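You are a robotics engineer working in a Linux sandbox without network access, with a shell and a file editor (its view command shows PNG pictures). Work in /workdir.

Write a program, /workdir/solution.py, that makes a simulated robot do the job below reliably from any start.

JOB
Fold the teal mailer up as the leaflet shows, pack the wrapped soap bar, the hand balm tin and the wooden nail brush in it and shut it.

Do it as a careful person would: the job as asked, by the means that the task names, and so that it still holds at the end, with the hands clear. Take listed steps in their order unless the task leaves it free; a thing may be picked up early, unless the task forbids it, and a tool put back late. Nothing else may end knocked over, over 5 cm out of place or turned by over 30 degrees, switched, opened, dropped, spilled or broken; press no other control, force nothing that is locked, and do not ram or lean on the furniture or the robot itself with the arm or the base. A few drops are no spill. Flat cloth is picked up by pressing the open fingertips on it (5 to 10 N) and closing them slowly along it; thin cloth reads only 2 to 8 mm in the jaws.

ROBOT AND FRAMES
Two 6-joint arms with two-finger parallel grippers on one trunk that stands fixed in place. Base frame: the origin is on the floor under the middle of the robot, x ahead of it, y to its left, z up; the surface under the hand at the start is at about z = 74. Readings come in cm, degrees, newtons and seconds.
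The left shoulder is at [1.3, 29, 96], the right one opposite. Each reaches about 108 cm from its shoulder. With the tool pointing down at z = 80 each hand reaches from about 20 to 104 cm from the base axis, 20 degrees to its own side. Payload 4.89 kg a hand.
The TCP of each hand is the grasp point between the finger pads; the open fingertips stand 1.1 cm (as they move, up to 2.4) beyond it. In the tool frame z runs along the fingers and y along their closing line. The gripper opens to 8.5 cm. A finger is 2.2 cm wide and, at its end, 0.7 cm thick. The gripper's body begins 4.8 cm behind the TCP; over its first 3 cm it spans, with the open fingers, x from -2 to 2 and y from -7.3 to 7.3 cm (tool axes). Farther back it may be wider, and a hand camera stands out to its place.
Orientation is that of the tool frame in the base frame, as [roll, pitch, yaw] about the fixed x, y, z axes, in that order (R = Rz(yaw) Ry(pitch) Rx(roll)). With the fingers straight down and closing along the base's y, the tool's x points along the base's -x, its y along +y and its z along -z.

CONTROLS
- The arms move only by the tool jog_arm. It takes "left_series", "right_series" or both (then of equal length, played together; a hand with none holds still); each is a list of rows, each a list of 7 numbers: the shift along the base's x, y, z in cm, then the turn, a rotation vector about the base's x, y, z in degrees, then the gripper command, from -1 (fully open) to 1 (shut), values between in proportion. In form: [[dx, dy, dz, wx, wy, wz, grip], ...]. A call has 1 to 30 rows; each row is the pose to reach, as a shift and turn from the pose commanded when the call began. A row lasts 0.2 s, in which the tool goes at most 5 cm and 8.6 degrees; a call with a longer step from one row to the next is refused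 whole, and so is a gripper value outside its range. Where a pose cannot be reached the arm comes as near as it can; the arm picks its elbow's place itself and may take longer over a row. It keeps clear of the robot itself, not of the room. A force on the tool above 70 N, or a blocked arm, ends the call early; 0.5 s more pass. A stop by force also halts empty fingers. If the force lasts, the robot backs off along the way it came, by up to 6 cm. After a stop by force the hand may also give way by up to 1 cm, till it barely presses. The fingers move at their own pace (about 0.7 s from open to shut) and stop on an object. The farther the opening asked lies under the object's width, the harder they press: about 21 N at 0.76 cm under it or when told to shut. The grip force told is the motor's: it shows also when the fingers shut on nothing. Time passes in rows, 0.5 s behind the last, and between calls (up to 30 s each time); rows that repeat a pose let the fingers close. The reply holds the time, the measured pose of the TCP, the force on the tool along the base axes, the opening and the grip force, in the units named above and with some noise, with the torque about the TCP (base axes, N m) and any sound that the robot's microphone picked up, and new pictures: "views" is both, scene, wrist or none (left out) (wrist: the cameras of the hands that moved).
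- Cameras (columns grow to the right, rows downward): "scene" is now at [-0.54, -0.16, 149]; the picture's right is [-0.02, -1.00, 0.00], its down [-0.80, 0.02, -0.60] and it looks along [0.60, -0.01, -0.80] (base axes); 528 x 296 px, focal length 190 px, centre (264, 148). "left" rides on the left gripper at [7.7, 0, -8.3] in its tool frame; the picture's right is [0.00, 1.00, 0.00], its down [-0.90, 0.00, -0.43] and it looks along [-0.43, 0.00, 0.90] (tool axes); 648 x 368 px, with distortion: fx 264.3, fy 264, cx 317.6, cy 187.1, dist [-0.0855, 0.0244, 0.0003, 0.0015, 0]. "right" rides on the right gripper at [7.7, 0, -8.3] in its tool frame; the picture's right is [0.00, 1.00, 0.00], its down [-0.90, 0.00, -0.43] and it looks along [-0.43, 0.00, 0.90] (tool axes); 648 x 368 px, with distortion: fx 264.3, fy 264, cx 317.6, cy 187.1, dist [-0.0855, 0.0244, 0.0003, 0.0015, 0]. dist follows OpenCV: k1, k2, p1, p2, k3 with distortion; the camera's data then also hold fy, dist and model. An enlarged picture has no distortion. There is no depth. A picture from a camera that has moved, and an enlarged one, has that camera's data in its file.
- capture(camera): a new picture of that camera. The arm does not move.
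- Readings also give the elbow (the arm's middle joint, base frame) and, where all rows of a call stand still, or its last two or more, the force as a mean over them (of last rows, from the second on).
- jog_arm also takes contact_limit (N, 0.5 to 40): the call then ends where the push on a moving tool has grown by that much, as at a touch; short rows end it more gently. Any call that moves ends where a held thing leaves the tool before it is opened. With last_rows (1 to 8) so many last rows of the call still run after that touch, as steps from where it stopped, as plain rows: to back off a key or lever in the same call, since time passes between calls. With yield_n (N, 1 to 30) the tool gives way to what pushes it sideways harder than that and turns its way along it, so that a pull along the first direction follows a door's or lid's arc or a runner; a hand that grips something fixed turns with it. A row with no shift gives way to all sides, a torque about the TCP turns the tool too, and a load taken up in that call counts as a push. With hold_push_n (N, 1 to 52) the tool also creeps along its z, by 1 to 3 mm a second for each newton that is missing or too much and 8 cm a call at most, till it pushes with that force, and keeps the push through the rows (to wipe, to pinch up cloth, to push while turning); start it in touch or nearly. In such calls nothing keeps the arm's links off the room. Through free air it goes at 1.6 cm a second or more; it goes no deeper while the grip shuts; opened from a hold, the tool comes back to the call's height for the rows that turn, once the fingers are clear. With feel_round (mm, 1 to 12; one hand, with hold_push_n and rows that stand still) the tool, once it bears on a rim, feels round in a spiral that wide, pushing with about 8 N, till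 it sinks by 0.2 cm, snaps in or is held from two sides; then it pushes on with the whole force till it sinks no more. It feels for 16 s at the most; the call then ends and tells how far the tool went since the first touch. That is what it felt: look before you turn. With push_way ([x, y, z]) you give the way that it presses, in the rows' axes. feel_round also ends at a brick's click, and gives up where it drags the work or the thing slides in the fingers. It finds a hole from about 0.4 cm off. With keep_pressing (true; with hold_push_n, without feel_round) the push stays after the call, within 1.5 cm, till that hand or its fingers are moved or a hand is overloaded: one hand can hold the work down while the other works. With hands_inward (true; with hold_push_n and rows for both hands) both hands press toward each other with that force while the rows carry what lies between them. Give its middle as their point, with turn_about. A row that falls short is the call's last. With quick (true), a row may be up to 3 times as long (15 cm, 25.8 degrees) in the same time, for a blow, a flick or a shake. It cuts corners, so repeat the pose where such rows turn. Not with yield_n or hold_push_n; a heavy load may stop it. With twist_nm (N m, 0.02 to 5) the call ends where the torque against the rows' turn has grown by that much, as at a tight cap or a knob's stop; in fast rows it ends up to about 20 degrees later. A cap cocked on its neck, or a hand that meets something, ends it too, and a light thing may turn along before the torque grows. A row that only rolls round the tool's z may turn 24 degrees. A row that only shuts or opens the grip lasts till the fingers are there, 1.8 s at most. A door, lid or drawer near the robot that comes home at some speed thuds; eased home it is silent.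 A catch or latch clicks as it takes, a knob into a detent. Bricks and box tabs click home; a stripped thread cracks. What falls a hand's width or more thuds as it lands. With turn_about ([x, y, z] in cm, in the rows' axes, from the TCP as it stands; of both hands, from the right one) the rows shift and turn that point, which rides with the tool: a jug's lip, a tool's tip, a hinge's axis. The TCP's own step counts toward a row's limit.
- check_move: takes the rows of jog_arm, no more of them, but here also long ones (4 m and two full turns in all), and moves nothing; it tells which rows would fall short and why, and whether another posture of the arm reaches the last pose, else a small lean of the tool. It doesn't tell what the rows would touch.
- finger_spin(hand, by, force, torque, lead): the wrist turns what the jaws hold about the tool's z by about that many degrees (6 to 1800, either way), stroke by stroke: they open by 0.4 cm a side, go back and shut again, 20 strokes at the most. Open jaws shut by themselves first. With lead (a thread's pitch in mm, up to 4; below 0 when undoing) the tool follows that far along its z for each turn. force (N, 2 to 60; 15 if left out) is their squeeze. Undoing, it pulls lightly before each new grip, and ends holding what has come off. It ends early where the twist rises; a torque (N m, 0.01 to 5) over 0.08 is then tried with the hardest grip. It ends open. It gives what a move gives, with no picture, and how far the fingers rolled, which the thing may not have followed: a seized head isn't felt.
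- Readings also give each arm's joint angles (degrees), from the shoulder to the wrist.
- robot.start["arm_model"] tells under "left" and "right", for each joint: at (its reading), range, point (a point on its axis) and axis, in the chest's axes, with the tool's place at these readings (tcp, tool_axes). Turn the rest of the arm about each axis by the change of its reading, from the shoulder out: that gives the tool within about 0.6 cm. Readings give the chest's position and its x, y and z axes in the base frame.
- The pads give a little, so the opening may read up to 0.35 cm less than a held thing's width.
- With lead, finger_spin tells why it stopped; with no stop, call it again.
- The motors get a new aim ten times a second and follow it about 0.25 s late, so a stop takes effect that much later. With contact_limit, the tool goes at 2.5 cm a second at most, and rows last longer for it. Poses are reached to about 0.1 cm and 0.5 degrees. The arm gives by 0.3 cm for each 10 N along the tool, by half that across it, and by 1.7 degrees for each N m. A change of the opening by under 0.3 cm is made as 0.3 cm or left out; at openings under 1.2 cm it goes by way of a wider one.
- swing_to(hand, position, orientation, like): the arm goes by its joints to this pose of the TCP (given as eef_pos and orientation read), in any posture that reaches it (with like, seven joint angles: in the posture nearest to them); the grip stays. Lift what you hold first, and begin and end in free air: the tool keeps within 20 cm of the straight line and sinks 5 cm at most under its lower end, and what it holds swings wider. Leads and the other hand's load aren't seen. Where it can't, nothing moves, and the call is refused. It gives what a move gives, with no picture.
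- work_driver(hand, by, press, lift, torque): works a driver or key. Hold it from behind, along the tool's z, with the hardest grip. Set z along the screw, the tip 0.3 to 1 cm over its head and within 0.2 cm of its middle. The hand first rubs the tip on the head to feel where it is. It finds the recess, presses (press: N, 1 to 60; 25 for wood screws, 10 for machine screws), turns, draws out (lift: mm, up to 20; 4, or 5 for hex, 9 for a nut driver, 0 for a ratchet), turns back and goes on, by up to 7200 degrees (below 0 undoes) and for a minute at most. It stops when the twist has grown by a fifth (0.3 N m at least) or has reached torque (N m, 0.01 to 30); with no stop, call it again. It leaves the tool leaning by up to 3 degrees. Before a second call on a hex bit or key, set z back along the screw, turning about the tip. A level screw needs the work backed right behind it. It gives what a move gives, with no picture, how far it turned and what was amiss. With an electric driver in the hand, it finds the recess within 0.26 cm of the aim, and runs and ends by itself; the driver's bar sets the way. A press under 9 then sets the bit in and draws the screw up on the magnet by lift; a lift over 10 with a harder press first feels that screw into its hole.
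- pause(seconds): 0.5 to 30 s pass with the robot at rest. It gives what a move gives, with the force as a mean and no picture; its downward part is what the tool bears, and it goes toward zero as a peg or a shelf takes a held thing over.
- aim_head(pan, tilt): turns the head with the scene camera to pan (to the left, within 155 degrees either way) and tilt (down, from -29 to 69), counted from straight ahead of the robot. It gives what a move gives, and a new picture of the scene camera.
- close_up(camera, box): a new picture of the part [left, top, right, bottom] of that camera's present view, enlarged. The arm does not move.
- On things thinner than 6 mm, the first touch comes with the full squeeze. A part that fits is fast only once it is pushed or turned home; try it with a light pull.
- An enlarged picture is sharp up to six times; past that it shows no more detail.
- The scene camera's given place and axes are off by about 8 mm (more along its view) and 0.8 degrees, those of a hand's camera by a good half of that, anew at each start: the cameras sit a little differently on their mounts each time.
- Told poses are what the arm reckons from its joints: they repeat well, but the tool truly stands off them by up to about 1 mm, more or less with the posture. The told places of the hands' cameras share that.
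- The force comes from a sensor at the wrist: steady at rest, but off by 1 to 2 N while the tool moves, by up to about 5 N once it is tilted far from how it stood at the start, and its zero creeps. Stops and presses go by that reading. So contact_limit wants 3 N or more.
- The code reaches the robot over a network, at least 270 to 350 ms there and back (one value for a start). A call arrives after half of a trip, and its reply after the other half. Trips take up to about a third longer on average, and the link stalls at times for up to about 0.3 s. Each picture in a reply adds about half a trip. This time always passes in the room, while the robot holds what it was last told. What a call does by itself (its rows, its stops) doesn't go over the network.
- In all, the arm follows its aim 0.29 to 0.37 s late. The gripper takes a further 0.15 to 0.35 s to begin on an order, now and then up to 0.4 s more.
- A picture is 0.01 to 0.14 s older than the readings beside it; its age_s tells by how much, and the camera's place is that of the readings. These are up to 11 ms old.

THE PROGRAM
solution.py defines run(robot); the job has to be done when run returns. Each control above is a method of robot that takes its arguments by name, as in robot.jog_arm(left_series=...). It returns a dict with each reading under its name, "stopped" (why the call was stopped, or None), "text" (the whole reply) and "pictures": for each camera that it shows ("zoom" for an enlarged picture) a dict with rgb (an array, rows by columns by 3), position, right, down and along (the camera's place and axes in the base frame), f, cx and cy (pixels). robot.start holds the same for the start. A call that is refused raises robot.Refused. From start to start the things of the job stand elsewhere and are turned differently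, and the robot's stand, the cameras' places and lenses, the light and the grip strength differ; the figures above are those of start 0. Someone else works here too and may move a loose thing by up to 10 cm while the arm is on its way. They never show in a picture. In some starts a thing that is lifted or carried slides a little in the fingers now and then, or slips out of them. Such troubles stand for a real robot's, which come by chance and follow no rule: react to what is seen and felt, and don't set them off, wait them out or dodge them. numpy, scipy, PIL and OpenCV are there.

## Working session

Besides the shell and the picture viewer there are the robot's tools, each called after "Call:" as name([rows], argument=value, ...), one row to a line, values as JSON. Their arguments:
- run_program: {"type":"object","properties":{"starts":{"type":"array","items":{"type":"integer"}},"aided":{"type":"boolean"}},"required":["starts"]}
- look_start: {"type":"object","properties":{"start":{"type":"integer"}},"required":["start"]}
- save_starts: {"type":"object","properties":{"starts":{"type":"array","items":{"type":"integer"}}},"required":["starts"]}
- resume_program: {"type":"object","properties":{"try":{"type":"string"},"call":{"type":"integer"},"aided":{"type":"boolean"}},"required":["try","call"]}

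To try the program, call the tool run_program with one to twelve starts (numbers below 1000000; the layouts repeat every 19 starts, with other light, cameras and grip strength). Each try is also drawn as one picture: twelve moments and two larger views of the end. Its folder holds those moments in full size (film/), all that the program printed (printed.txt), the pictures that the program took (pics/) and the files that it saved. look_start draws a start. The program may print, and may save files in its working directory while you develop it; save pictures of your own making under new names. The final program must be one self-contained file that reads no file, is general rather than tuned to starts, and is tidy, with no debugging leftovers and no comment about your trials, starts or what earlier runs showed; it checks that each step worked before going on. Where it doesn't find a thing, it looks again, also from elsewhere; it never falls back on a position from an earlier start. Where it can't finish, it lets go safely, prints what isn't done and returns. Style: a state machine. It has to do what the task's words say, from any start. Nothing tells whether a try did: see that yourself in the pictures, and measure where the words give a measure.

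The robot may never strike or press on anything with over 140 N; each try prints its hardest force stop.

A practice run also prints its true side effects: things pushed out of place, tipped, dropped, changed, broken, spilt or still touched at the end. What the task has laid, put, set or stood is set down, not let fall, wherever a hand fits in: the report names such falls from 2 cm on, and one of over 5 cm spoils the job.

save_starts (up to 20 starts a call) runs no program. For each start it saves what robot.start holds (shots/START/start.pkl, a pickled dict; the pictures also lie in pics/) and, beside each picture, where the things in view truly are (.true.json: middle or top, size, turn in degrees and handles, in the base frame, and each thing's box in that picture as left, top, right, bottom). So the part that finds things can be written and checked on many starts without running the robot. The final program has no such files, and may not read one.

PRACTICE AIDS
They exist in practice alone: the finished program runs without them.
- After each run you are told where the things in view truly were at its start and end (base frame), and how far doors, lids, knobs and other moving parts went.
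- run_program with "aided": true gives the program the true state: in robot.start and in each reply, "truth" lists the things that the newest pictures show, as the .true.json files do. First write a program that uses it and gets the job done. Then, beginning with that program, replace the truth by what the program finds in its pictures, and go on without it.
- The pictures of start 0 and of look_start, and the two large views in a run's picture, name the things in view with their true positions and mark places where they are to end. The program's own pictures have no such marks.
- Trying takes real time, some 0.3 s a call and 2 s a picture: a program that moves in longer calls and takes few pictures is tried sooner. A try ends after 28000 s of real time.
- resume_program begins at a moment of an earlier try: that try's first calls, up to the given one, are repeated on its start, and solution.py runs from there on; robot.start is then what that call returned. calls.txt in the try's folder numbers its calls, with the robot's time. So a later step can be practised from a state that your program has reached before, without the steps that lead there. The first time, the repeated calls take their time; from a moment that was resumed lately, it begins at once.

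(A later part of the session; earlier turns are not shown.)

```bash
cd /workdir && cat src/45_arrange.py src/50_fold.py
```

```text
# ---------------------------------------------------------------- making room

HUB = vec(2, 0, CARD)


def shortfall(table, mailer):
    """By how much the blank misses a place where both hands can fold it: well on the table, clear of all that is fixed."""
    x, y = mailer.place[:2]
    misses = (max(table.front + 17, 51.5) - x, x - max(table.front + 17, 62), -2.5 - y, y - min(16, table.left - 54),
              2.5 - table.room(mailer.to_base(BLANK)).min())
    return sum(max(0, miss) for miss in misses)


def way_between(start, goal, detour, count):
    """Places on a way on which the blank turns about its middle and that bulges out by a detour."""
    share = np.linspace(0, 1, count)[:, None]
    first, last = start.to_base(MIDDLE), goal.to_base(MIDDLE)
    middles = first + share * (last - first) + np.sin(np.pi * share) * detour
    headings = start.place[3] + share[:, 0] * wrap(goal.place[3] - start.place[3])
    return [Mailer(np.r_[middle - MIDDLE[0] * bearing(heading), heading], FLAT) for middle, heading in zip(middles, headings)]


def sweep_of(way):
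    return np.array([mailer.to_base(BLANK[::2]) for mailer in way])


def hinders(item, spot, sweep, near=4.0):
    """Whether a thing lies in the blank's way, or too near its last place for the fingers."""
    gaps = gap(item, spot, sweep)
    return gaps[-1].min() < near or gaps[1:].min(initial=9) < min(1.5, gaps[0].min() - 0.2)


def plan_way(table, mailer, spots):
    """The way to a work place that clears everything fixed and needs the fewest things put aside."""
    near = max(table.front + 17, 51.5)
    goals = [Mailer(vec(x, y, mailer.place[2], 0), FLAT) for x in (near, near + 1, near + 4) for y in np.arange(-2, 17, 1.5)]
    least = min(shortfall(table, goal) for goal in goals)
    if least > 5:
        raise Setback("there is no room to fold the mailer")
    if abs(wrap(mailer.place[3])) < 5.5 and shortfall(table, mailer) < least + 1.3:
        return [mailer]
    count = 8 + int(abs(wrap(mailer.place[3])) / 6)
    best = np.inf, None
    for goal in (goal for goal in goals if shortfall(table, goal) < least + 0.3):
        for detour in (vec(x, y, 0) for x in (0, -4, 4, -8) for y in (0, 4, -4, 8, 14)):
            cost = 0.5 * np.linalg.norm(detour) + 0.3 * abs(goal.place[1] - 2.5) + 0.3 * (goal.place[0] - near)
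            if cost >= best[0]:
                continue
            way = way_between(mailer, goal, detour, count)
            sweep = sweep_of(way)
            room = table.room(sweep).min(1)
            cost += 20 * max(0, min(2.0, room[0]) - room.min()) + 8 * sum(hinders(*thing, sweep) for thing in spots.items())
            cost += 20 * max(0, table.front + 9 - min(step.to_base(HUB)[0] for step in way))
            if cost < best[0]:
                best = cost, (goal, detour)
    return way_between(mailer, *best[1], 2 * count)


def free_spot(table, item, spots, sweep):
    """The nearest spot for a thing that is out of the blank's way and well on the table."""
    places = table.grid[::3, ::3].reshape(-1, 3)
    x, y, _ = places.T
    places = places[(x > max(table.front + 7, 38)) & (x < 84) & (y > -52) & (y < table.left - 12) & (table.room(places) > 9)]
    for point in sorted(places, key=lambda point: np.linalg.norm(point - spots[item].point)):
        spot = Spot(point, spots[item].heading)
        apart = all(gap(other, where, point) > 9 for other, where in spots.items() if other is not item)
        if apart and gap(item, spot, sweep[-1]).min() > 7 and gap(item, spot, sweep).min() > 3.5:
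            if cv2.pointPolygonTest(cv2.convexHull(sweep[-1, :, :2].astype(np.float32)), tuple(point[:2]), False) < 0:
                return spot
    raise Setback(f"there is no room to put the {item.name} aside")


def feel_table(hands, mailer):
    """The height of the table, felt through the blank's base."""
    hands.use_frame(mailer.place[:3], 0)
    hands.settle({LEFT: [Pose(14 * EZ, UPRIGHT, 0.0), Pose(3 * EZ, UPRIGHT, 0.0, 2.0)]})
    unloaded = hands.force(LEFT)[2]
    if not hands.feel(LEFT, -7 * EZ):
        raise Setback("the table was not felt")
    height = hands.in_room(LEFT).tip[2] - CARD + (hands.force(LEFT)[2] - unloaded) / 28
    hands.lift(LEFT, 6)
    return height


def drag(hands, way):
    """Presses on the blank with both hands and slides it along a way, as far as one stroke turns it."""
    turned = np.abs([wrap(mailer.place[3] - way[0].place[3]) for mailer in way])
    way = way[:np.sum(turned <= turned[-1] / np.ceil(turned[-1] / 66 + 1e-6) + 1e-6)]
    across = bearing(90 - way[len(way) // 2].place[3])
    tips = {side: np.array([mailer.to_base(HUB + side * 11.5 * across) for mailer in way]) for side in HAND}
    longest = max(np.linalg.norm(np.diff(points, axis=0), axis=1).max() for points in tips.values())
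    parts = np.linspace(0, 1, int(longest / 1.2) + 2)[1:]
    hands.use_frame(np.zeros(3), 0)
    paths = {side: [Pose(a + part * (b - a), UPRIGHT, 0.0) for a, b in zip(points, points[1:]) for part in parts]
             for side, points in tips.items()}
    first = {side: Pose(points[0], UPRIGHT, 0.0) for side, points in tips.items()}
    hands.settle({side: [moved(pose, 12 * EZ), moved(pose, 3 * EZ, 3.0), moved(pose, 0.4 * EZ, 1.0)] for side, pose in first.items()})
    hands.move({side: [moved(hands.pose(side), wait=5), *(moved(pose, 0.4 * EZ) for pose in paths[side])] for side in HAND},
               hold_push_n=14, keep_pressing=True)
    for side in HAND:
        hands.resync(side)
    hands.settle({side: [moved(hands.pose(side), 2 * EZ, 1.0), moved(hands.pose(side), 10 * EZ)] for side in HAND})


# ---------------------------------------------------------------- folding

OVERFOLD = 138.0
DWELL = 3.5


def leaning(side, degrees):
    """A hand that leans out to its own side, its camera uppermost, its fingers spread along X."""
    return lean(side * EY, degrees) @ aim(-EZ, -side * EY)


def standby(side):
    return Pose(vec(-6, side * 27, 20), UPRIGHT, 0.0)


def lookout(side):
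    """From here a hand's camera sees the whole mailer."""
    return Pose(vec(0, side * 19, 33), lean(side * EY, 6) @ aim(-EZ, side * EY), 0.0)


def on_card(side, x, y, outward, backward=0.0):
    """The pose in which shut fingers stand on flat card."""
    return touching(vec(x, y, CARD), -EZ, lean(EX, backward) @ leaning(side, outward), 0.0)


def on_base(side, y=2.8):
    """Where a hand holds the base down between the walls, its camera out of the other hand's way."""
    return touching(vec(-0.3, side * y, CARD), -EZ, lean(side * EY, 15) @ aim(-EZ, side * EY), 0.0)


def on_rim(side, x):
    """Where a hand holds the finished tray down by the outer top edge of a side wall, clear of the lid."""
    return Pose(vec(x, side * 11.45, 6.55), lean(side * EY, 30) @ aim(-EZ, side * EY), 0.0)


def pushing(panel, x, y, angles, R, width, pace=2.0):
    """The pose that pushes on a point of a panel's outer face."""
    return touching(*outside_of(panel, x, y, angles), R, width, pace)


class Grab:
    """Where and how a hand meets the edge of a flap that lies on the table or barely above it.

    edge: the point for the first fingertip; along: the way from it to the second one;
    rise: how far the first one lifts the edge; drift: how the edge shifts while it is raised.
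    """

    def __init__(self, edge, inward, along, upright, width, rise, drift, tilt, newtons):
        self.raised = edge[2] > 2.3
        self.edge, self.inward, self.along, self.upright = edge * (1, 1, 0), inward, along, upright
        self.width, self.rise, self.drift, self.tilt, self.newtons = width, rise, drift, tilt, newtons
        self.tilted = lean(-inward, tilt) @ upright
        span = width + PAD_Y
        face, towards = np.sign(upright[:, 0] @ inward), np.sign(upright[:, 1] @ along)
        self.yaw = np.degrees(0.4 / span) * np.sign(np.cross(EZ, along) @ inward)
        self.roll = np.degrees(np.arcsin((rise - 0.1) / span))
        self.first = vec(face * PAD_X, -towards * span / 2, 0)
        self.second = vec(face * PAD_X, towards * span / 2, 0.1 - rise)
        self.hover = self.pose(self.edge - 1.1 * inward + 0.7 * EZ, self.first, -1)

    def pose(self, point, on_finger, yaw, roll=0.0, tilt=0.0, pace=0.6):
        """The pose with a point of a finger at a place; yaw, roll and tilt are shares of the full angles."""
        R = (lean(-self.inward, tilt * self.tilt) @ rot(np.cross(EZ, self.along), roll * self.roll)
             @ rot(EZ, yaw * self.yaw) @ self.upright)
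        return Pose(point - R @ on_finger, R, self.width, pace)


class Folder:
    """The two-handed moves that fold the mailer.  All poses are in the box frame.

    Each move is given the hinge angles as last seen; it starts and ends with both hands at standby.
    """

    def __init__(self, hands):
        self.hands = hands
        self.holder = None

    def withdraw(self, paths):
        """Takes both hands to standby, by way of any given poses."""
        self.hands.move({side: [*paths.get(side, ()), standby(side)] for side in HAND})

    def hold_down(self, side, spot, newtons, other=()):
        """Presses on a spot, while the other hand goes through some poses, and checks that it bears on the card."""
        hands = self.hands
        paths = {side: [moved(spot, -11 * spot.R[:, 2]), moved(spot, -2 * spot.R[:, 2], 3.0), moved(spot, 0.3 * EZ, 1.0, 1)],
                 -side: other}
        hands.move({hand: path for hand, path in paths.items() if path})
        self.holder = side
        hands.press(side, newtons, rows=7)
        height = hands.measured(side).tip[2] - spot.tip[2]
        if not -1.2 < height < 0.6 or hands.force(side)[2] < 0.5 * newtons:
            raise Setback(f"the holding hand presses with {hands.force(side)[2]:.0f} N at {height:.1f} cm")

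    def let_go(self, side):
        """Ends a press.  Returns the pose from which the hand can go anywhere."""
        self.hands.lift(side)
        self.holder = None
        pose = self.hands.pose(side)
        return moved(pose, -9 * pose.R[:, 2])

    def overfold(self, side, arc):
        """Pushes a flap well past where it is to stay, and gives the crease time to set."""
        self.hands.move({side: arc})
        self.hands.call("pause", seconds=DWELL)

    def get_under(self, side, grab, holding, newtons, beneath):
        """Holds the mailer down with the other hand and gets the fingertips under a flap.

        Under a raised flap they go straight to the pose beneath it.  Else the first fingertip is set against
        the cut edge and lifts it a little by friction as the hand rolls; the second one, still on the table,
        then takes the edge on its face.
        """
        hands = self.hands

        def now():
            pose = hands.measured(side)
            return pose.tip + pose.R @ grab.first

        first = moved(beneath, -8 * grab.inward, 2.0) if grab.raised else grab.hover
        self.hold_down(-side, holding, newtons, [moved(first, 11 * EZ), moved(first, 2.5 * EZ, 3.0), moved(first, 0, 1.0, 1)])
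        if grab.raised:
            hands.move({side: [beneath]})
            return
        if not hands.feel(side, -1.6 * EZ) or now()[2] > 0.9:
            raise Setback("the table was not felt beside the flap")
        hands.move({side: [grab.pose(grab.edge - 0.35 * grab.inward + (now()[2] + 0.04) * EZ, grab.first, -1, pace=0.3)]})
        hands.press(side, grab.newtons, grab.inward, 8)
        start = now()
        if abs((start - grab.edge) @ grab.inward) > 1.2:
            raise Setback("the flap's edge was not felt")
        start += 0.12 * grab.inward
        roll = [grab.pose(start + k * grab.rise * EZ, grab.first, -1, k, pace=0.5) for k in (0, 0.33, 0.66, 1)]
        level = grab.pose(start + grab.rise * EZ, grab.first, 0, 1)
        taken = level.tip + level.R @ grab.second + 0.05 * grab.inward
        tilting = [grab.pose(taken + k * 1.7 * EZ + k * (0.4 + 0.6 * k) * grab.drift * grab.inward, grab.second, 1, 1, k)
                   for k in (0, 0.5, 1)]
        last = grab.pose(taken + 1.9 * EZ + (grab.drift + 0.9) * grab.inward, grab.second, 0, 0, 1)
        hands.move({side: roll + [level] + tilting + [last]})

    def front_wall(self, angles):
        grab = Grab(outside_of("front", -FRONT_X, -3.6, angles)[0], EX, EY, UPRIGHT, 6.6, 1.1, 0.6, 38, 10)

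        def on_wall(angle):
            shut = np.interp(angle, (45, 110), (0, 1))
            return pushing("front", -11.7, 2.4 * shut, {"front": angle}, grab.tilted, grab.width * (1 - shut))

        first = max(angles["front"] - 14, 20) if grab.raised else 45
        self.get_under(LEFT, grab, on_card(RIGHT, 3.0, -1, 20, 14), 36, on_wall(first))
        self.overfold(LEFT, [on_wall(a) for a in np.linspace(first, 135, 8)] + [moved(on_wall(a), pace=0.4) for a in (146, 157)])
        back = [on_wall(a)._replace(width=0.0) for a in (144, 128, 112, 96, 80, 64)]
        self.hands.move({LEFT: back + [moved(back[-1], vec(-3, 0, 8))]})
        self.withdraw({RIGHT: [self.let_go(RIGHT)]})

    def raise_lid(self, angles):
        """Reaches under the left wing up to its crease and lifts the lid and the back wall off the table."""
        grab = Grab(outside_of(("wing", LEFT), 22.8, WING_END, angles)[0], -EY, -EX, leaning(LEFT, 0), 2.6, 1.1, 0.7, 48, 7)

        def on_crease(angle):
            R = rot(grab.tilted[:, 0], -0.55 * angle) @ grab.tilted
            turn = rot(-EY, angle)
            point = BASE_X * EX + turn @ vec(21.0 - BASE_X, LID_Y + 1.3, 1.1)
            return Pose(point - PAD_X * turn @ R[:, 0], turn @ R, 1.0, 1.2)

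        first = max(angles["back"] - 10, 3) if grab.raised else 5
        rise = [on_crease(a) for a in (first, *np.linspace(first + 7, 80, 7))]
        self.get_under(LEFT, grab, on_card(RIGHT, -0.4, -3, 35), 42, rise[0])
        self.hands.move({LEFT: rise})
        away = moved(on_crease(22), 9 * EY)
        self.hands.move({LEFT: [on_crease(a) for a in (68, 56, 44, 32, 22)] + [away]})
        self.withdraw({LEFT: [moved(away, vec(-4, 4, 10))], RIGHT: [self.let_go(RIGHT)]})

    def back_wall(self, angles):
        """Swings the raised lid over the base, then creases the back wall by pressing on the wall itself."""
        def behind(angle):
            x = np.interp(angle, (42, 90, 105, 115, 125), (21, 19, 17.5, 15, 12.1))
            R = lean(EX, np.interp(angle, (35, 70), (3, 15))) @ leaning(LEFT, np.interp(angle, (75, 90), (45, 35)))
            return pushing("lid" if x > LID_X else "back", x, np.interp(angle, (22, 105), (9, 7)),
                           {**angles, "back": angle}, R, 0.0, 3.0 if angle < 110 else 1.5)

        first = max(angles["back"] - 22, 10)
        outside = moved(behind(first), 11 * EY)
        self.hold_down(RIGHT, on_card(RIGHT, 0, -20.5, 40), 30, [moved(outside, vec(-6, 4, 8)), outside])
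        arc = [behind(a) for a in (first, *np.linspace(first + 10, 105, 5), 115, 125, 135)]
        self.overfold(LEFT, arc + [moved(behind(a), pace=0.4) for a in (146, 159)])
        away = moved(behind(62), vec(0, 12, 1))
        self.hands.move({LEFT: [behind(a) for a in (140, 125, 115, 105, 90, 75, 62)] + [away]})
        self.withdraw({LEFT: [moved(away, vec(-7, 4, 3))], RIGHT: [self.let_go(RIGHT)]})

    def straighten_wing(self, side, angles):
        """Takes a bent wing loosely between the fingers and turns it back, out of the side wall's way."""
        hands = self.hands
        wing = "wing", side

        def fork(angle, width, out=0.0, pace=1.0, wait=0):
            R, t = fold_frames({**angles, wing: angle})[wing]
            middle = R @ vec(21.0, side * (LID_Y + 2.0 + out), CARD / 2) + t
            return Pose(middle, R @ rot(EY, 90) @ leaning(side, 55), width, pace, wait)

        bent = angles[wing]
        outside = fork(bent, 5.0, 7.0, 4.0)
        self.hold_down(-side, on_base(-side, 4.0), 24, [moved(outside, vec(-6, side * 4, 4)), outside])
        hands.move({side: [fork(bent, 5.0, pace=2.0), fork(bent, 0.6, wait=4)]})
        self.overfold(side, [fork(a, 0.6) for a in np.linspace(bent, -20, 6)])
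        hands.move({side: [fork(-4, 0.6), fork(-4, 4.0, wait=3), fork(-4, 4.0, 8.0, 2.5)]})
        self.withdraw({-side: [self.let_go(-side)]})

    def ears(self, side, angles):
        """Turns one side's ears in.  They are pushed low down, where the push does not unfold their walls."""
        hands = self.hands

        def on_ear(ear, x, tilts, spins, angle, y=15.0):
            tilt, spin = (np.interp(angle, (10, 110, 157), values) for values in (tilts, spins))
            R = lean(-EX, tilt) @ lean(side * EY, 47) @ rot(EZ, side * spin) @ UPRIGHT
            return pushing(ear, x, side * y, {**angles, ear: angle}, R, 0.0)

        def beside(pose):
            return pose._replace(tip=vec(pose.tip[0], side * 21.5, 4), pace=3.0)

        arcs = []
        for ear, *how in (("front ear", side), -8.6, (14, 0, -14), (0, 0, 0)), (("back ear", side), 8.6, (-6, 4, 21), (0, 0, 25)):
            first = min(angles[ear], 0) - 22
            if angles[ear] < 70:
                arcs.append([on_ear(ear, *how, first, 19.0), *(on_ear(ear, *how, a) for a in np.linspace(first, 157, 10))])
        start = beside(arcs[0][0])
        self.hold_down(-side, on_base(-side, 4.0), 30, [moved(start, 9 * EZ), start])
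        for arc in arcs:
            self.overfold(side, [beside(arc[0]), *arc])
            hands.move({side: [*arc[-2:-6:-1], beside(arc[-5])]})
        self.withdraw({side: [moved(hands.pose(side), vec(-3, side * 2, 8))], -side: [self.let_go(-side)]})

    def side_wall(self, side, angles):
        """Raises an outer side wall, with the panels beyond it, so that it stays half up."""
        outer, top, inner = ((name, side) for name in ("outer", "top", "inner"))
        grab = Grab(outside_of(inner, -3.6, side * 24.4, angles)[0], -side * EY, EX, leaning(side, 0), 6.6, 1.2, 0.45, 48, 7)

        def beneath(angle):
            point, _ = outside_of(inner, -1.5, side * 22.6, {outer: angle})
            return Pose(point - PAD_X * grab.tilted[:, 0], grab.tilted, 2.0, 1.2)

        first = np.clip(angles[outer] - 8, 9.5, 30) if grab.raised else 16
        self.get_under(side, grab, on_base(-side), 34, beneath(first))
        upper = [pushing(inner, -1.5, side * 22.6, {outer: a}, grab.tilted, 2.0) for a in (55, 70, 85)]
        last = pushing(inner, -1.5, side * 19.5, {outer: 94, top: 10, inner: 6}, grab.tilted, 2.0)
        self.overfold(side, [beneath(a) for a in np.linspace(first, 42, 4)] + upper + [last])
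        self.hands.move({side: upper[::-1] + [beneath(42), moved(beneath(42), vec(0, side * 6, 1))]})
        self.withdraw({side: [moved(beneath(42), vec(0, side * 8, 8))], -side: [self.let_go(-side)]})

    def square_walls(self, side, angles):
        """Draws the front and back wall upright by bearing on the corners of one side's ears and closing the fingers."""
        hands = self.hands
        y = np.mean([outside_of((ear, side), x, side * 14.0, angles)[0][1] for ear, x in (("front ear", -12), ("back ear", 12))])
        spot = Pose(vec(0, y, 6.9), aim(-EZ, side * EY), 8.4)
        hands.move({side: [moved(spot, vec(-4, side * 4, 10)), moved(spot, 3 * EZ, 2.5), moved(spot, 0.4 * EZ, 1.0, 1)]})
        hands.press(side, 8, rows=7)
        on = hands.pose(side)
        hands.press(side, 8, rows=0, then=[moved(on, -0.2 * k * EZ, wait=1, width=8.4 - 1.1 * k) for k in (1, 2, 3)])
        self.withdraw({side: [moved(self.let_go(side), vec(-3, 0, -4))]})

    def roll_side(self, side, angles):
        """Rolls the inner wall over the ears and pinches it against the outer wall, its tabs at their slots.

        The fingertip first slides towards the wall's free edge, so that the narrow top strip takes the fold.
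        """
        hands = self.hands
        hinges = [(name, side) for name in ("outer", "top", "inner")]

        def posture(tilt):
            R = lean(side * EY, tilt) @ lean(-EX, 10) @ UPRIGHT
            return R, R[:, 1] * np.sign(R[1, 1]) * side

        def rolling(state, down, tilt, width=None, pace=0.7, wait=1):
            """One fingertip so far down the inner wall; with no width, the other one on the outer wall."""
            R, across = posture(tilt)
            point, _ = outside_of(hinges[2], -0.5, side * (INNER_Y + down), dict(zip(hinges, state)))
            if width is None:
                width = (BASE_Y + 0.15 - abs(point[1])) / abs(across[1])
            return Pose(point + across * width / 2, R, width, pace, wait)

        def astride(outer):
            R, across = posture(48)
            point, _ = outside_of(hinges[0], -0.5, side * (BASE_Y + 3.8), {hinges[0]: outer})
            return Pose(point - across * 4.15, R, 8.3, 0.7)

        if angles["top", side] + angles["inner", side] < 45:
            entry = [rolling(state, 1.2, 48, 4.5, 1.5, 0) for state in ((30, 0, 0), (50, 0, 0), (65, 0, 0), (80, 0, 0), (90, 5, 5))]
            entry += [rolling((90, 25, 8), 1.4, 48, 4.0), rolling((90, 48, 12), 1.7, 48, 3.5)]
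        else:
            entry = [astride(outer) for outer in (35, 50, 70, 90)]
        beside = moved(entry[0], vec(0, side * 8, 1))
        self.hold_down(-side, on_base(-side), 24, [moved(beside, 8 * EZ), beside])
        hands.move({side: entry + [rolling((90, 68, 18), 2.2, 46), rolling((90, 78, 26), 3.2, 36), rolling((90, 84, 36), 4.2, 22, wait=4)]})
        pinch = rolling((90, 72, 106), 5.3, 0, 1.15, 0.25, 2)
        hands.move({side: [rolling((90, 88, 48), 5.0, 10), rolling((90, 90, 60), 5.5, 2), rolling((90, 90, 70), 5.7, 0, wait=3),
                           rolling((90, 84, 84), 5.5, 0, pace=0.4, wait=3), pinch]})
        for rise in (0, 0.3, 0.6, 0.9):
            hands.move({side: [moved(pinch, rise * EZ, 0.2, 4, width=0.3)]})
            if hands.opening(side) < 1.2:
                break
        else:
            raise Setback("the inner wall does not come up to the outer one")
        hands.move({side: [moved(pinch, rise * EZ, wait=4), moved(pinch, -0.6 * EZ, 0.2, 3)]})
        hands.move({side: [moved(pinch, 0.0, 0.3, 3, width=6.0), moved(pinch, 9 * EZ, 2.0, width=6.0)]})
        self.withdraw({side: [moved(pinch, 14 * EZ, width=6.0)], -side: [self.let_go(-side)]})

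    def press_home(self, side, newtons, angles):
        """Presses on a rolled side wall to drive its tabs into their slots."""
        strip = Pose(vec(0, side * 10.5, 7.05), lean(-EX, 10) @ UPRIGHT, 0.0)
        self.hands.move({side: [moved(strip, 7 * EZ), moved(strip, 0.6 * EZ, 1.5)]})
        self.hands.press(side, newtons, rows=12)
        self.withdraw({side: [self.let_go(side)]})

    def wing(self, side, angles):
        """Turns a wing of the lid in with the front finger and creases it sharply against the lid with both."""
        hands = self.hands
        wing = "wing", side

        def turning(angle, width, pace=1.5):
            R = rot(EZ, -side * 12) @ leaning(side, 52)
            point, _ = outside_of(wing, 19.6, side * (LID_Y + 4.3), {**angles, wing: angle})
            return Pose(point + R[:, 1] * np.sign(R[0, 1]) * width / 2 - 0.8 * R[:, 0], R, width, pace)

        arc = [turning(a, 5.6) for a in (-25, *np.linspace(10, 125, 7))]
        outside = moved(arc[0], vec(0, side * 7, 2))
        spot = touching(vec(-2, -side * 3.0, CARD), -EZ, lean(-side * EY, 10) @ UPRIGHT, 0.0)
        self.hold_down(-side, spot, 24, [moved(outside, vec(-8, side * 3, 4)), outside])
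        near = turning(138, 3.3, 0.5)
        self.overfold(side, arc + [near, moved(near, vec(0.3, 0, 0), width=0.55, wait=4)])
        hands.move({side: [moved(near, wait=3), *arc[:-5:-1], moved(arc[-4], side * 7 * EY)]})
        self.withdraw({-side: [self.let_go(-side)]})

    def kink_tuck(self, side, angles):
        """Takes the upright tuck flap loosely between the fingers and turns it forward about its crease."""
        hands = self.hands

        def fork(angle, width, out=0.0, pace=1.5, wait=0):
            R, t = fold_frames({**angles, "tuck": angle})["tuck"]
            fingers = rot(EZ, side * 15) @ -EX
            tool = aim(fingers, -side * EY)
            return Pose(R @ (vec(TUCK_X + 1.8, side * 3.0, CARD / 2) - out * fingers) + t, R @ tool, width, pace, wait)

        above = fork(0, 6.0, 7.0, 4.0)
        self.hold_down(-side, on_rim(-side, -2.5), 30, [moved(above, vec(-8, side * 5, 0)), above])
        hands.move({side: [fork(0, 6.0), fork(0, 0.6, wait=4)]})
        self.overfold(side, [fork(a, 0.6) for a in np.linspace(12, 70, 6)])
        hands.move({side: [fork(52, 0.6), fork(38, 0.6), fork(38, 3.0, wait=3), fork(38, 3.0, 8.0, 2.5)]})
        self.withdraw({side: [moved(hands.pose(side), vec(-5, side * 10, 0))], -side: [self.let_go(-side)]})

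    def fold_tuck(self, side, angles):
        """Leads the edge of the kinked tuck flap down round its crease, so that the lid stays upright."""
        hands = self.hands

        def on_edge(angle):
            R = lean(-EX, np.interp(angle, (60, OVERFOLD), (12, 42))) @ UPRIGHT
            return Pose(outside_of("tuck", TUCK_END, side * 3.0, {**angles, "tuck": angle})[0] + 0.1 * R[:, 0], R, 0.0, 1.0)

        above = moved(on_edge(angles["tuck"]), 1.5 * EZ, 2.0)
        self.hold_down(-side, on_rim(-side, -2.5), 30, [moved(above, vec(-6, side * 6, 3)), above])
        self.overfold(side, [on_edge(a) for a in np.linspace(angles["tuck"], OVERFOLD - 8, 10)])
        back = [on_edge(a) for a in (115, 100, 85, 70)]
        hands.move({side: back + [moved(back[-1], vec(-3, 0, 3))]})
        self.withdraw({side: [moved(hands.pose(side), vec(-3, side * 10, 0))], -side: [self.let_go(-side)]})

    def shut_lid(self, side, angles):
        """Holds the corner between lid and tuck flap with two fingertips and swings the flap in behind the front wall."""
        hands = self.hands

        def astride(lid, tuck, slack=0.0, pace=1.0):
            state = {**angles, "lid": max(lid, angles["lid"]), "tuck": tuck}
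            front, _ = outside_of("tuck", TUCK_X + 3.2, side * 2.0, state)
            behind, into = outside_of("lid", TUCK_X, side * 2.0, state)
            R = lean(-EX, max(0, angles["back"] + state["lid"] + tuck / 2 - 180)) @ leaning(side, 0)
            across = R[:, 1] * np.sign(R[0, 1])
            width = (behind - front) @ into / (across @ into) + slack
            return Pose(front + across * width / 2, R, width, pace)

        def on_lid(lid, tilt, width):
            point, _ = outside_of("lid", TUCK_X - 3.2, side * 2.0, {**angles, "lid": lid})
            R = lean(-EX, tilt) @ leaning(side, 0)
            return Pose(point - R[:, 1] * np.sign(R[0, 1]) * width / 2, R, width, 0.5)

        start = astride(-90, angles["tuck"] - 8, 1.5)
        above = moved(start, 4 * EZ)
        self.hold_down(-side, on_rim(-side, -3.5), 30, [moved(above, vec(-4, side * 8, 1)), above])
        hands.move({side: [start, astride(-90, 95, 1.5), astride(10, 104, 1.0)]})
        closing = [astride(20, 110, 0.5), astride(32, 114, 0.1), astride(42, 116), astride(52, 117), astride(60, 117),
                   astride(67, 115, pace=0.5), astride(74, 108, pace=0.5),
                   on_lid(76, 26, 4.8), on_lid(81, 12, 5.4), on_lid(86, 0, 5.4)]
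        if hands.move({side: closing}, contact_limit=18):
            raise Setback("the lid met an obstacle")
        hands.move({side: [on_lid(179 - angles["back"], 0, 5.4)]})
        hands.press(side, 10, rows=12)
        self.withdraw({side: [self.let_go(side)], -side: [self.let_go(-side)]})

    def back_off(self):
        """Frees both hands from wherever they are, the holding one last."""
        hands = self.hands
        for side in sorted(HAND, key=lambda side: side == self.holder):
            hands.resync(side)
            pose = hands.pose(side)
            if pose.tip[2] < 24:
                width = min(OPEN, pose.width + 4) if pose.width > 0.25 else 0.0
                hands.settle({side: [moved(pose, -0.6 * pose.R[:, 2], wait=3, width=width),
                                     moved(pose, -9 * pose.R[:, 2] + 2 * EZ, 1.2, width=width)]})
        self.holder = None

    def regroup(self):
        """Takes freed hands to standby, round the lid if they are behind it."""
        poses = {side: self.hands.pose(side) for side in HAND}
        self.withdraw({side: [pose._replace(tip=vec(pose.tip[0], side * 27, pose.tip[2] + 3))]
                       for side, pose in poses.items() if pose.tip[0] > BASE_X})
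```

```bash
cd /workdir && cat src/60_pack.py src/70_job.py; cat dev/mk.sh dev/hook.py
```

```text
# ---------------------------------------------------------------- packing

GRIP_HEIGHT = 0.8
CARRY = lean(-EX, 24) @ UPRIGHT
HAND_ROOM = 2.8     # how far from the tray's middle an open hand fits between the side walls
WING_ROOM = 8.2     # how far from the middle things may lie without being met by the wings of the lid


def best_place(item, wanted, others):
    """The place in the tray near a wanted one where a thing and the fingers that hold it keep clear of the others."""
    body = level_grid(-vec(item.length, item.width, 0) / 2, (item.length + 0.1, item.width + 0.1), item.width / 12)
    fingers = level_grid(-vec(1.5, item.width / 2 + 1.6, 0), (2.3, item.width + 3.3), 0.1)[::2]
    outline = np.vstack([body[gap(item, Spot(0 * EZ, 0), body) < 0.01], *fingers])

    def merit(place):
        gaps = [gap(other, spot, outline + place) for other, spot in others.items()]
        return (min([0.9, *map(np.min, gaps)]) - sum(np.mean(values <= 0) for values in gaps)
                - 0.05 * np.linalg.norm(place - wanted))

    return max((vec(x, y, 0) for x in np.arange(-0.6, min(2.3, 5.8 - item.length / 2), 0.2)
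                for y in np.linspace(-HAND_ROOM, HAND_ROOM, 29)), key=merit)


def facing(side, spot):
    """A spot with its heading counted so that the camera of a hand that grips there keeps off the mailer."""
    return Spot(spot.point, wrap(spot.heading + side * 25, 180) - side * 25)


Held = namedtuple("Held", "side item grip width")


class Packer:
    """Picks things up across their width and sets them down."""

    def __init__(self, hands, eyes):
        self.hands, self.eyes = hands, eyes
        self.held = None

    def in_frame(self, spot):
        hands = self.hands
        return Spot((spot.point - hands.origin) @ hands.axes * (1, 1, 0),
                    spot.heading - np.degrees(np.arctan2(hands.axes[1, 0], hands.axes[0, 0])))

    def cramped(self, side, spot):
        """Whether a hand that leans over a thing would come too near its own shoulder."""
        point, heading = self.in_frame(facing(side, spot))
        return self.hands.crowding(side, Pose(point - EX, rot(EZ, heading) @ CARRY, OPEN)).any()

    def sight(self, side, item, spot):
        """Goes above a thing and measures where it lies."""
        hands = self.hands
        for _ in range(3):
            spot = Spot(spot.point, -side * 70) if item is TIN else facing(side, spot)
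            point, heading = self.in_frame(spot)
            hands.settle({side: [Pose(point + 15 * EZ, rot(EZ, heading) @ UPRIGHT, min(OPEN, item.width + 3.2))]})
            view = self.eyes.from_hand(side, spot.point)
            seen = find_item(view, item, level_grid(spot.point - vec(17, 17, 0), (34, 34), 0.125), True, 1.3)
            if seen is None:
                raise Setback(f"the {item.name} is not where it was seen")
            seen = Spot(seen.point, spot.heading + (0 if item is TIN else wrap(seen.heading - spot.heading, 180)))
            if np.linalg.norm(seen.point - spot.point) < 4 and abs(seen.heading - spot.heading) < 25:
                return seen
            spot = seen
        raise Setback(f"the {item.name} could not be measured")

    def pick(self, side, item, spot, posture):
        """Takes a thing from the table.  Returns the pose in which it was gripped."""
        hands = self.hands
        point, heading = self.in_frame(self.sight(side, item, spot))
        grip = Pose(point + GRIP_HEIGHT * EZ, rot(EZ, heading) @ posture, hands.width[side], 0.5)
        hands.move({side: [moved(grip, 6 * EZ), moved(grip, 2.6 * EZ, 2.0)]})
        if hands.move({side: [grip]}, contact_limit=5):
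            raise Setback(f"a finger came down on something beside the {item.name}")
        for width in (item.width, ITEM_HEIGHT):
            grip = moved(grip, width=width - 1.0)
            hands.move({side: [moved(grip, wait=5)]})
            if hands.opening(side) > width - 0.5:
                break
        if not width - 0.5 < hands.opening(side) < item.width + 0.6:
            raise Setback(f"the fingers closed to {hands.opening(side):.1f} cm on the {item.name}")
        hands.carrying = True
        self.held = Held(side, item, grip, hands.opening(side))
        return grip

    def holds(self):
        return self.held is not None and self.hands.opening(self.held.side) > self.held.width - 0.5

    def set_down(self, pose):
        """Lowers the held thing from just above a pose till it touches, and lets go of it."""
        hands = self.hands
        side, item, _, width = self.held
        if not self.holds():
            raise Setback(f"the {item.name} has slipped out of the fingers")
        if not hands.move({side: [moved(pose, -0.5 * EZ, 0.25)]}, contact_limit=3):
            raise Setback(f"the {item.name} did not touch down")
        hands.carrying, self.held = False, None
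        hands.move({side: [moved(hands.pose(side), 0.1 * EZ, wait=4, width=width + 0.6)]})

    def put_back(self):
        """After a setback, returns a thing that is still in the fingers to where it was taken from."""
        hands = self.hands
        try:
            if self.holds():
                side, _, grip, _ = self.held
                hands.resync(side)
                up = moved(hands.pose(side), pace=1.5)
                up = up._replace(tip=vec(min(up.tip[0], -1.3), up.tip[1], 9.0) if abs(up.tip[1]) < 16 else up.tip + EZ)
                hands.move({side: [up, moved(up, vec(-5, 0, 0), 2.0), grip._replace(tip=vec(*grip.tip[:2], up.tip[2]), pace=2.5),
                                   moved(grip, 2.5 * EZ, 1.0)]})
                self.set_down(grip)
        finally:
            hands.carrying, self.held = False, None

    def put_aside(self, side, item, spot, target):
        hands = self.hands
        grip = self.pick(side, item, spot, UPRIGHT)
        point, heading = self.in_frame(facing(side, target))
        there = Pose(point + GRIP_HEIGHT * EZ, grip.R if item is TIN else rot(EZ, heading) @ UPRIGHT, grip.width)
        hands.move({side: [moved(grip, 2.8 * EZ, 1.0), moved(there, 2.8 * EZ, 2.5), moved(there, 1.2 * EZ, 1.0)]})
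        self.set_down(there)
        hands.move({side: [moved(hands.pose(side), 4 * EZ, 1.5), moved(hands.pose(side), 15 * EZ)]})

    def put_in(self, side, item, spot, place):
        """Sets a thing down at a place in the tray, the hand leaning away from the lid."""
        hands = self.hands
        grip = self.pick(side, item, spot, CARRY)
        inside = Pose(place + GRIP_HEIGHT * EZ, CARRY, grip.width)
        over = inside._replace(tip=vec(-1.5, place[1], 8.6))
        before = moved(over, vec(-5, 0, 0), 2.5)
        beside = moved(before, vec(0, np.sign(grip.tip[1]) * 20 - place[1], 0), 2.5)
        hands.move({side: [moved(grip, 2.8 * EZ, 1.0), moved(beside, -4.5 * EZ, 2.5), moved(beside, 0, 2.0)]})
        if hands.move({side: [before, over, moved(inside, vec(-0.3, 0, 3.0), 0.5), moved(inside, 1.6 * EZ, 0.5)]}, contact_limit=6):
            raise Setback(f"the {item.name} met something on its way into the tray")
        self.set_down(inside)
        self.leave_tray(side)

    def leave_tray(self, side):
        pose = self.hands.pose(side)
        up = moved(pose, vec(-0.3, 0, 2.2), 1.0)
        out = pose._replace(tip=vec(-1.8, pose.tip[1], 8.6), pace=1.5)
        self.hands.move({side: [up, out, moved(out, vec(-6, 0, 1), 2.5), moved(out, vec(-9, side * 10, 8)), standby(side)]})

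    def nudge(self, side, item, spot, way):
        """Pushes a thing in the tray some way along Y with the back of the shut fingers."""
        hands = self.hands
        (x, y, _), heading = self.in_frame(spot)
        towards = np.sign(way)
        touch = Pose(vec(np.clip(x + 0.3, -0.8, 3.4), y - towards * (breadth(item, heading) / 2 + FINGER_Y), 1.2), CARRY, 0.0)
        start = moved(touch, -0.8 * towards * EY, 0.5)
        over = start._replace(tip=vec(-1.8, start.tip[1], 8.6), pace=2.0)
        hands.move({side: [moved(over, vec(-7, 0, 8)), moved(over, vec(-5, 0, 0.5), 2.5), over, moved(start, vec(-0.3, 0, 2.6), 1.0)]})
        if hands.move({side: [start]}, contact_limit=4):
            raise Setback(f"there is no room for the fingers beside the {item.name}")
        hands.move({side: [moved(touch, way * EY, 0.4, 1)]}, contact_limit=6)
        hands.move({side: [moved(hands.pose(side), -0.8 * towards * EY, 0.8)]})
        self.leave_tray(side)


# ---------------------------------------------------------------- the job

TABLE_HEIGHT = 74.0


class Job:
    """The state machine.  Each state does one thing and returns the state that follows."""

    def __init__(self, robot):
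        self.hands = Hands(robot)
        self.eyes = Eyes(self.hands)
        self.folder = Folder(self.hands)
        self.packer = Packer(self.hands, self.eyes)
        self.attempts = Counter()
        self.height = None
        self.table = None
        self.mailer = None
        self.calibrated_at = None
        self.arranged = False
        self.doubted = ()
        self.spots = {}
        self.clicks = Counter()
        self.pinched = set()
        self.presses = Counter()
        self.placed = set()
        self.inside = {}
        self.packed = False

    def run(self):
        state = self.survey
        while state:
            try:
                state = state()
            except Setback as setback:
                print(f"setback: {setback}")
                state = self.recover
            except GiveUp as reason:
                self.stop(reason)
                return

    def attempt(self, what, most):
        self.attempts[what] += 1
        if self.attempts[what] > most:
            raise GiveUp(f"{what} failed {most} times")

    # ------------------------------------------------------------ before folding

    def survey(self):
        """Finds the flat blank, the table's edges and the things to pack."""
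        self.attempt("laying the blank ready", 16)
        height = self.height or TABLE_HEIGHT
        self.stand_aside()
        for pan in (0, 30, -30):
            self.eyes.turn_head(pan, 50)
            view = self.eyes.from_head(65 * bearing(pan) + height * EZ, 88)
            blank = find_blank(view, height)
            if blank:
                break
        else:
            raise Setback("the mailer is not in sight")
        self.mailer, _ = align([Silhouette(view)], blank)
        if self.height is None:
            return self.gauge
        if self.calibrated_at is None:
            return self.calibrate
        self.table = Table(view, self.mailer)
        self.spots = self.loose_things([view], ITEMS)
        if len(self.spots) < len(ITEMS):
            self.spots = {**self.loose_things(self.hand_views(), ITEMS), **self.spots}
        self.table.clear_of(self.spots)
        return self.arrange

    def gauge(self):
        self.height = feel_table(self.hands, self.mailer)
        self.mailer = Mailer(vec(*self.mailer.place[:2], self.height, self.mailer.place[3]), FLAT)
        return self.calibrate

    def calibrate(self):
        """Looks at the flat blank from several sides to learn how each camera sits on its mount."""
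        x, y, z = self.mailer.to_base(MIDDLE)
        self.hands.use_frame(vec(min(x - 7, 64), y, z), 0)
        self.hands.settle({side: [Pose(vec(2, side * 19, 33), UPRIGHT, 0.0)] for side in HAND})
        views = self.hand_views()
        self.hands.settle({side: [lookout(side)] for side in HAND})
        shapes = [Silhouette(view) for view in views + self.mailer_views()]
        errors = dict(self.eyes.errors)
        mailer, share = align(shapes, search_place(shapes, self.mailer, (4, 1.5, 0.5)), errors=errors)
        if share < 0.8:
            self.arranged = False
            raise Setback("the views of the blank do not agree")
        self.mailer, self.eyes.errors, self.calibrated_at = mailer, errors, mailer.place
        return self.inspect if self.arranged else self.survey

    def arrange(self):
        """Slides the blank to where it can be folded, first putting aside what lies in its way."""
        way = plan_way(self.table, self.mailer, self.spots)
        if self.clear_away(sweep_of(way)):
            return self.survey
        if len(way) > 1:
            print("sliding the blank")
            drag(self.hands, way)
            return self.survey
        self.arranged = True
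        return self.calibrate if np.abs(self.mailer.place - self.calibrated_at).max() > 3 else self.inspect

    def clear_away(self, sweep, near=4.0):
        """Puts aside one thing that hinders the blank.  Tells whether there was one."""
        for item, spot in self.spots.items():
            if hinders(item, spot, sweep, near):
                self.attempt(f"putting the {item.name} aside", 5)
                print(f"putting the {item.name} aside")
                target = free_spot(self.table, item, self.spots, sweep)
                self.packer.put_aside(self.hand_for(spot), item, spot, target)
                self.spots[item] = target
                return True
        return False

    # ------------------------------------------------------------ looking

    def stand_aside(self, x=42.0):
        self.hands.use_frame((self.height or TABLE_HEIGHT) * EZ, 0)
        self.hands.settle({side: [Pose(vec(x, side * 34 + 3, 31), UPRIGHT, 0.0)] for side in HAND})

    def hand_for(self, spot):
        return LEFT if spot.point[1] > self.mailer.place[1] else RIGHT

    def hand_views(self):
        return [self.eyes.from_hand(side, self.mailer.place[:3]) for side in HAND]

    def mailer_views(self):
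        return self.hand_views() + [self.eyes.from_head(self.mailer.to_base(vec(5, 0, 6)), 38)]

    def loose_things(self, views, items):
        """Where the views show these things on the table."""
        grid = level_grid(self.table.grid[0, 0], (100, 180), 0.25)
        on_table = self.table.holds(grid)
        if self.locked():
            on_table &= np.any(np.abs(self.mailer.to_box(grid)[..., :2]) > (BASE_X, BASE_Y), -1)
        found = ((item, find_item(view, item, grid, on_table, 2.2)) for view in views for item in items)
        return {item: spot for item, spot in found if spot}

    def inspect(self):
        """Measures where the mailer stands and how far each hinge is folded, and picks what to do next."""
        self.enter_box_frame()
        shift = vec(*[(0, 0), (-5, 3), (3, -3)][self.attempts["making out the mailer"] % 3], 0)
        self.hands.settle({side: [moved(lookout(side), shift * (1, side, 0))] for side in HAND})
        views = self.mailer_views()
        seen = measure_mailer(views, self.mailer, self.doubted)
        if seen is None:
            self.attempt("making out the mailer", 8)
            return self.inspect
        self.mailer, self.doubted = seen, ()
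        self.pinched = set(filter(seen.upright, self.pinched))
        self.enter_box_frame()
        if not self.locked():
            self.spots.update(self.loose_things(views, ITEMS))
            if self.clear_away(sweep_of([self.mailer]), 2.0):
                return self.inspect
        if self.packed:
            return self.shut
        return self.fold if self.next_fold() else self.peek

    def enter_box_frame(self):
        self.hands.use_frame(self.mailer.place[:3], self.mailer.place[3])

    # ------------------------------------------------------------ folding

    def locked(self):
        """The sides that stay rolled and were pressed home: till both tabs clicked, or else twice."""
        return [side for side in self.pinched if self.presses[side] >= (1 if self.clicks[side] >= 2 else 2)]

    def next_fold(self):
        """The first step of the leaflet that is still to do: its name, its move, its side and the angles it should leave."""
        angles, folder = self.mailer.angles, self.folder

        def lacks(hinge, name, good, least):
            return angles[hinge] < max(good - 2 * self.attempts[name], least)

        def with_ears(wall):
            return {wall: 87, **{(wall + " ear", side): -18 for side in HAND}}

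        if angles["back"] < 25 and lacks("front", "front wall", 87, 78):
            return "front wall", folder.front_wall, (), with_ears("front")
        if angles["back"] < 25:
            return "lid's raising", folder.raise_lid, (), {"back": 44, ("wing", LEFT): 22}
        if max(angles["back ear", side] for side in HAND) < 40 and lacks("back", "back wall", 87, 78):
            return "back wall", folder.back_wall, (), with_ears("back")
        loose = [side for side in HAND if side not in self.locked()]
        for side in loose:
            if angles["wing", side] > 9 and side not in self.pinched:
                return f"{HAND[side]} wing's straightening", folder.straighten_wing, (side,), {("wing", side): -3}
        for side in loose:
            ears = ("front ear", side), ("back ear", side)
            if angles["outer", side] < 20 and min(angles[ear] for ear in ears) < 70:
                return f"{HAND[side]} ears", folder.ears, (side,), dict.fromkeys(ears, 89)
        for side in loose:
            if angles["outer", side] < 38:
                return f"{HAND[side]} outer wall", folder.side_wall, (side,), {("outer", side): 51}
        if not self.pinched and any(lacks(wall, "squaring", 86, 0) for wall in ("front", "back")):
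            return "squaring", folder.square_walls, (RIGHT,), {"front": 88, "back": 88}
        for side in loose:
            rolled = {(name, side): 90 for name in ("outer", "front ear", "back ear", "top", "inner")}
            if side in self.pinched:
                newtons = 46 if self.presses[side] else 34
                return f"{HAND[side]} tabs", folder.press_home, (side, newtons), rolled
            return f"{HAND[side]} inner wall", folder.roll_side, (side,), rolled
        for side in HAND:
            if lacks(("wing", side), f"{HAND[side]} wing", 90, 85):
                return f"{HAND[side]} wing", folder.wing, (side,), {("wing", side): 98}
        if angles["tuck"] < 22:
            return "tuck flap's kink", folder.kink_tuck, (LEFT,), {"tuck": 36}
        if lacks("tuck", "tuck flap", 63, 52):
            return "tuck flap", folder.fold_tuck, (LEFT,), {"tuck": 70}
        return None

    def fold(self):
        name, move, arguments, expected = self.next_fold()
        self.attempt(name, 6)
        print(f"folding: {name}")
        angles, clicks = self.mailer.angles, self.hands.clicks
        self.folder.withdraw({})
        self.mailer, self.doubted = self.mailer.folded(expected), list(expected)
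        move(*arguments, angles)
        if move == self.folder.roll_side:
            self.clicks[arguments[0]], self.presses[arguments[0]] = self.hands.clicks - clicks, 0
            self.pinched.add(arguments[0])
        elif move == self.folder.press_home:
            self.clicks[arguments[0]] += self.hands.clicks - clicks
            self.presses[arguments[0]] += 1
        return self.inspect

    # ------------------------------------------------------------ packing and shutting

    def peek(self):
        """Looks into the tray to see what is in it."""
        self.enter_box_frame()
        self.hands.settle({LEFT: [Pose(vec(-3, 2, 29), UPRIGHT, 0.0)], RIGHT: [standby(RIGHT)]})
        view = self.eyes.from_hand(LEFT, self.mailer.place[:3])
        grid = level_grid(self.mailer.place[:3] + vec(-14, -14, CARD), (28, 28), 0.125)
        inside = np.all(np.abs(self.mailer.to_box(grid)[..., :2]) < (BASE_X, WALL_Y), -1)
        self.inside = {item: spot for item in ITEMS if (spot := find_item(view, item, grid, inside, 1.8))}
        return self.make_room

    def search(self, item):
        """Looks for a thing on the table, from several places if need be."""
        for x in (42, 62):
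            self.stand_aside(x)
            head = self.eyes.from_head(vec(65, 0, self.height), 88)
            found = self.loose_things([head], [item]) or self.loose_things(self.hand_views(), [item])
            if found:
                return found[item]
        return None

    def in_tray(self):
        """The things in the tray in the box frame, and the side that each thing belongs on."""
        inside = {item: self.packer.in_frame(spot) for item, spot in self.inside.items()}
        side = RIGHT if TIN not in inside or inside[TIN].point[1] < 0 else LEFT
        return inside, {TIN: side, SOAP: -side, BRUSH: 0}

    def make_room(self):
        """Pushes the soap and the tin to either side of the tray, so that the brush fits between them."""
        inside, sides = self.in_tray()
        for item in (SOAP, TIN):
            if item in inside and BRUSH not in inside and self.attempts["pushing", item] < 3:
                point, heading = inside[item]
                way = sides[item] * (WING_ROOM - breadth(item, heading) / 2) - point[1]
                if sides[item] * way > 0.45:
                    self.attempts["pushing", item] += 1
                    print(f"pushing the {item.name} to the side")
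                    self.packer.nudge(LEFT, item, self.inside[item], way)
                    return self.peek
        return self.pack

    def pack(self):
        """Packs the next thing that is not yet in the tray."""
        inside, sides = self.in_tray()
        for item, x in ((TIN, 2.2), (SOAP, -0.6), (BRUSH, -0.6)):
            if item in inside:
                continue
            spot = self.search(item)
            if spot is None and item in self.placed:
                continue
            self.attempt(f"packing the {item.name}", 6)
            if spot is None:
                raise Setback(f"the {item.name} is not in sight")
            hand = self.hand_for(spot)
            if item is not TIN and self.packer.cramped(hand, spot):
                self.packer.put_aside(hand, item, spot, Spot(spot.point, -hand * 90))
                spot = Spot(spot.point, -hand * 90)
            print(f"packing the {item.name}")
            self.enter_box_frame()
            self.packer.put_in(hand, item, spot, best_place(item, vec(x, sides[item] * HAND_ROOM, 0), inside))
            self.placed.add(item)
            return self.inspect
        self.packed = True
        return self.inspect

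    def shut(self):
        angles = self.mailer.angles
        if angles["back"] + angles["lid"] > 172:
            return self.finish
        self.attempt("shutting the lid", 5)
        print("shutting the lid")
        self.folder.withdraw({})
        self.mailer, self.doubted = self.mailer.folded({"lid": 90, "tuck": 90}), ["lid", "tuck"]
        self.folder.shut_lid(LEFT, angles)
        return self.inspect

    def finish(self):
        self.stand_aside()
        print("done: the mailer is folded, packed and shut")

    # ------------------------------------------------------------ when something goes wrong

    def let_go(self):
        self.packer.put_back()
        self.folder.back_off()

    def recover(self):
        self.attempt("getting over setbacks", 30)
        self.let_go()
        if not self.arranged:
            return self.survey
        self.enter_box_frame()
        self.folder.regroup()
        return self.inspect

    def stop(self, reason):
        """Lets go of everything and tells what is not done."""
        try:
            self.let_go()
            self.stand_aside()
        except Setback as setback:
            print(f"the hands could not be taken away: {setback}")
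        undone = ["the lid is not shut"] + [f"the {item.name} is not packed" for item in ITEMS if item not in self.placed]
        if not self.packed and (not self.arranged or self.next_fold()):
            undone.append("the mailer is not folded")
        print(f"stopped, as {reason}: " + "; ".join(reversed(undone)))


def run(robot):
    Job(robot).run()
#!/bin/bash
# usage: dev/mk.sh                 -> clean solution.py
#        dev/mk.sh dev [RUN CALL]  -> with logging, dev/hook.py, and the state of a run at a call
cd /workdir
if [ -z "$1" ]; then cat src/*.py > solution.py
else cat src/*.py dev/shim.py dev/x3.py dev/hook.py > solution.py
  if [ -n "$2" ]; then python3 - "$2" "$3" <<'PY'
import sys,glob,base64,os
f=sorted(glob.glob(f'/workdir/runs/{sys.argv[1]}*/state_{int(sys.argv[2]):04d}_*.pkl'),key=os.path.getmtime)[-1]; print(f)
s=open('/workdir/solution.py').read().replace('#RESUME#','RESUME=%r'%base64.b64encode(open(f,'rb').read()))
open('/workdir/solution.py','w').write(s)
PY
  fi
fi
python3 -c "import ast;ast.parse(open('solution.py').read())" && wc -l solution.py
def until(job,D,state): return job.attempts["getting over setbacks"]>5
```

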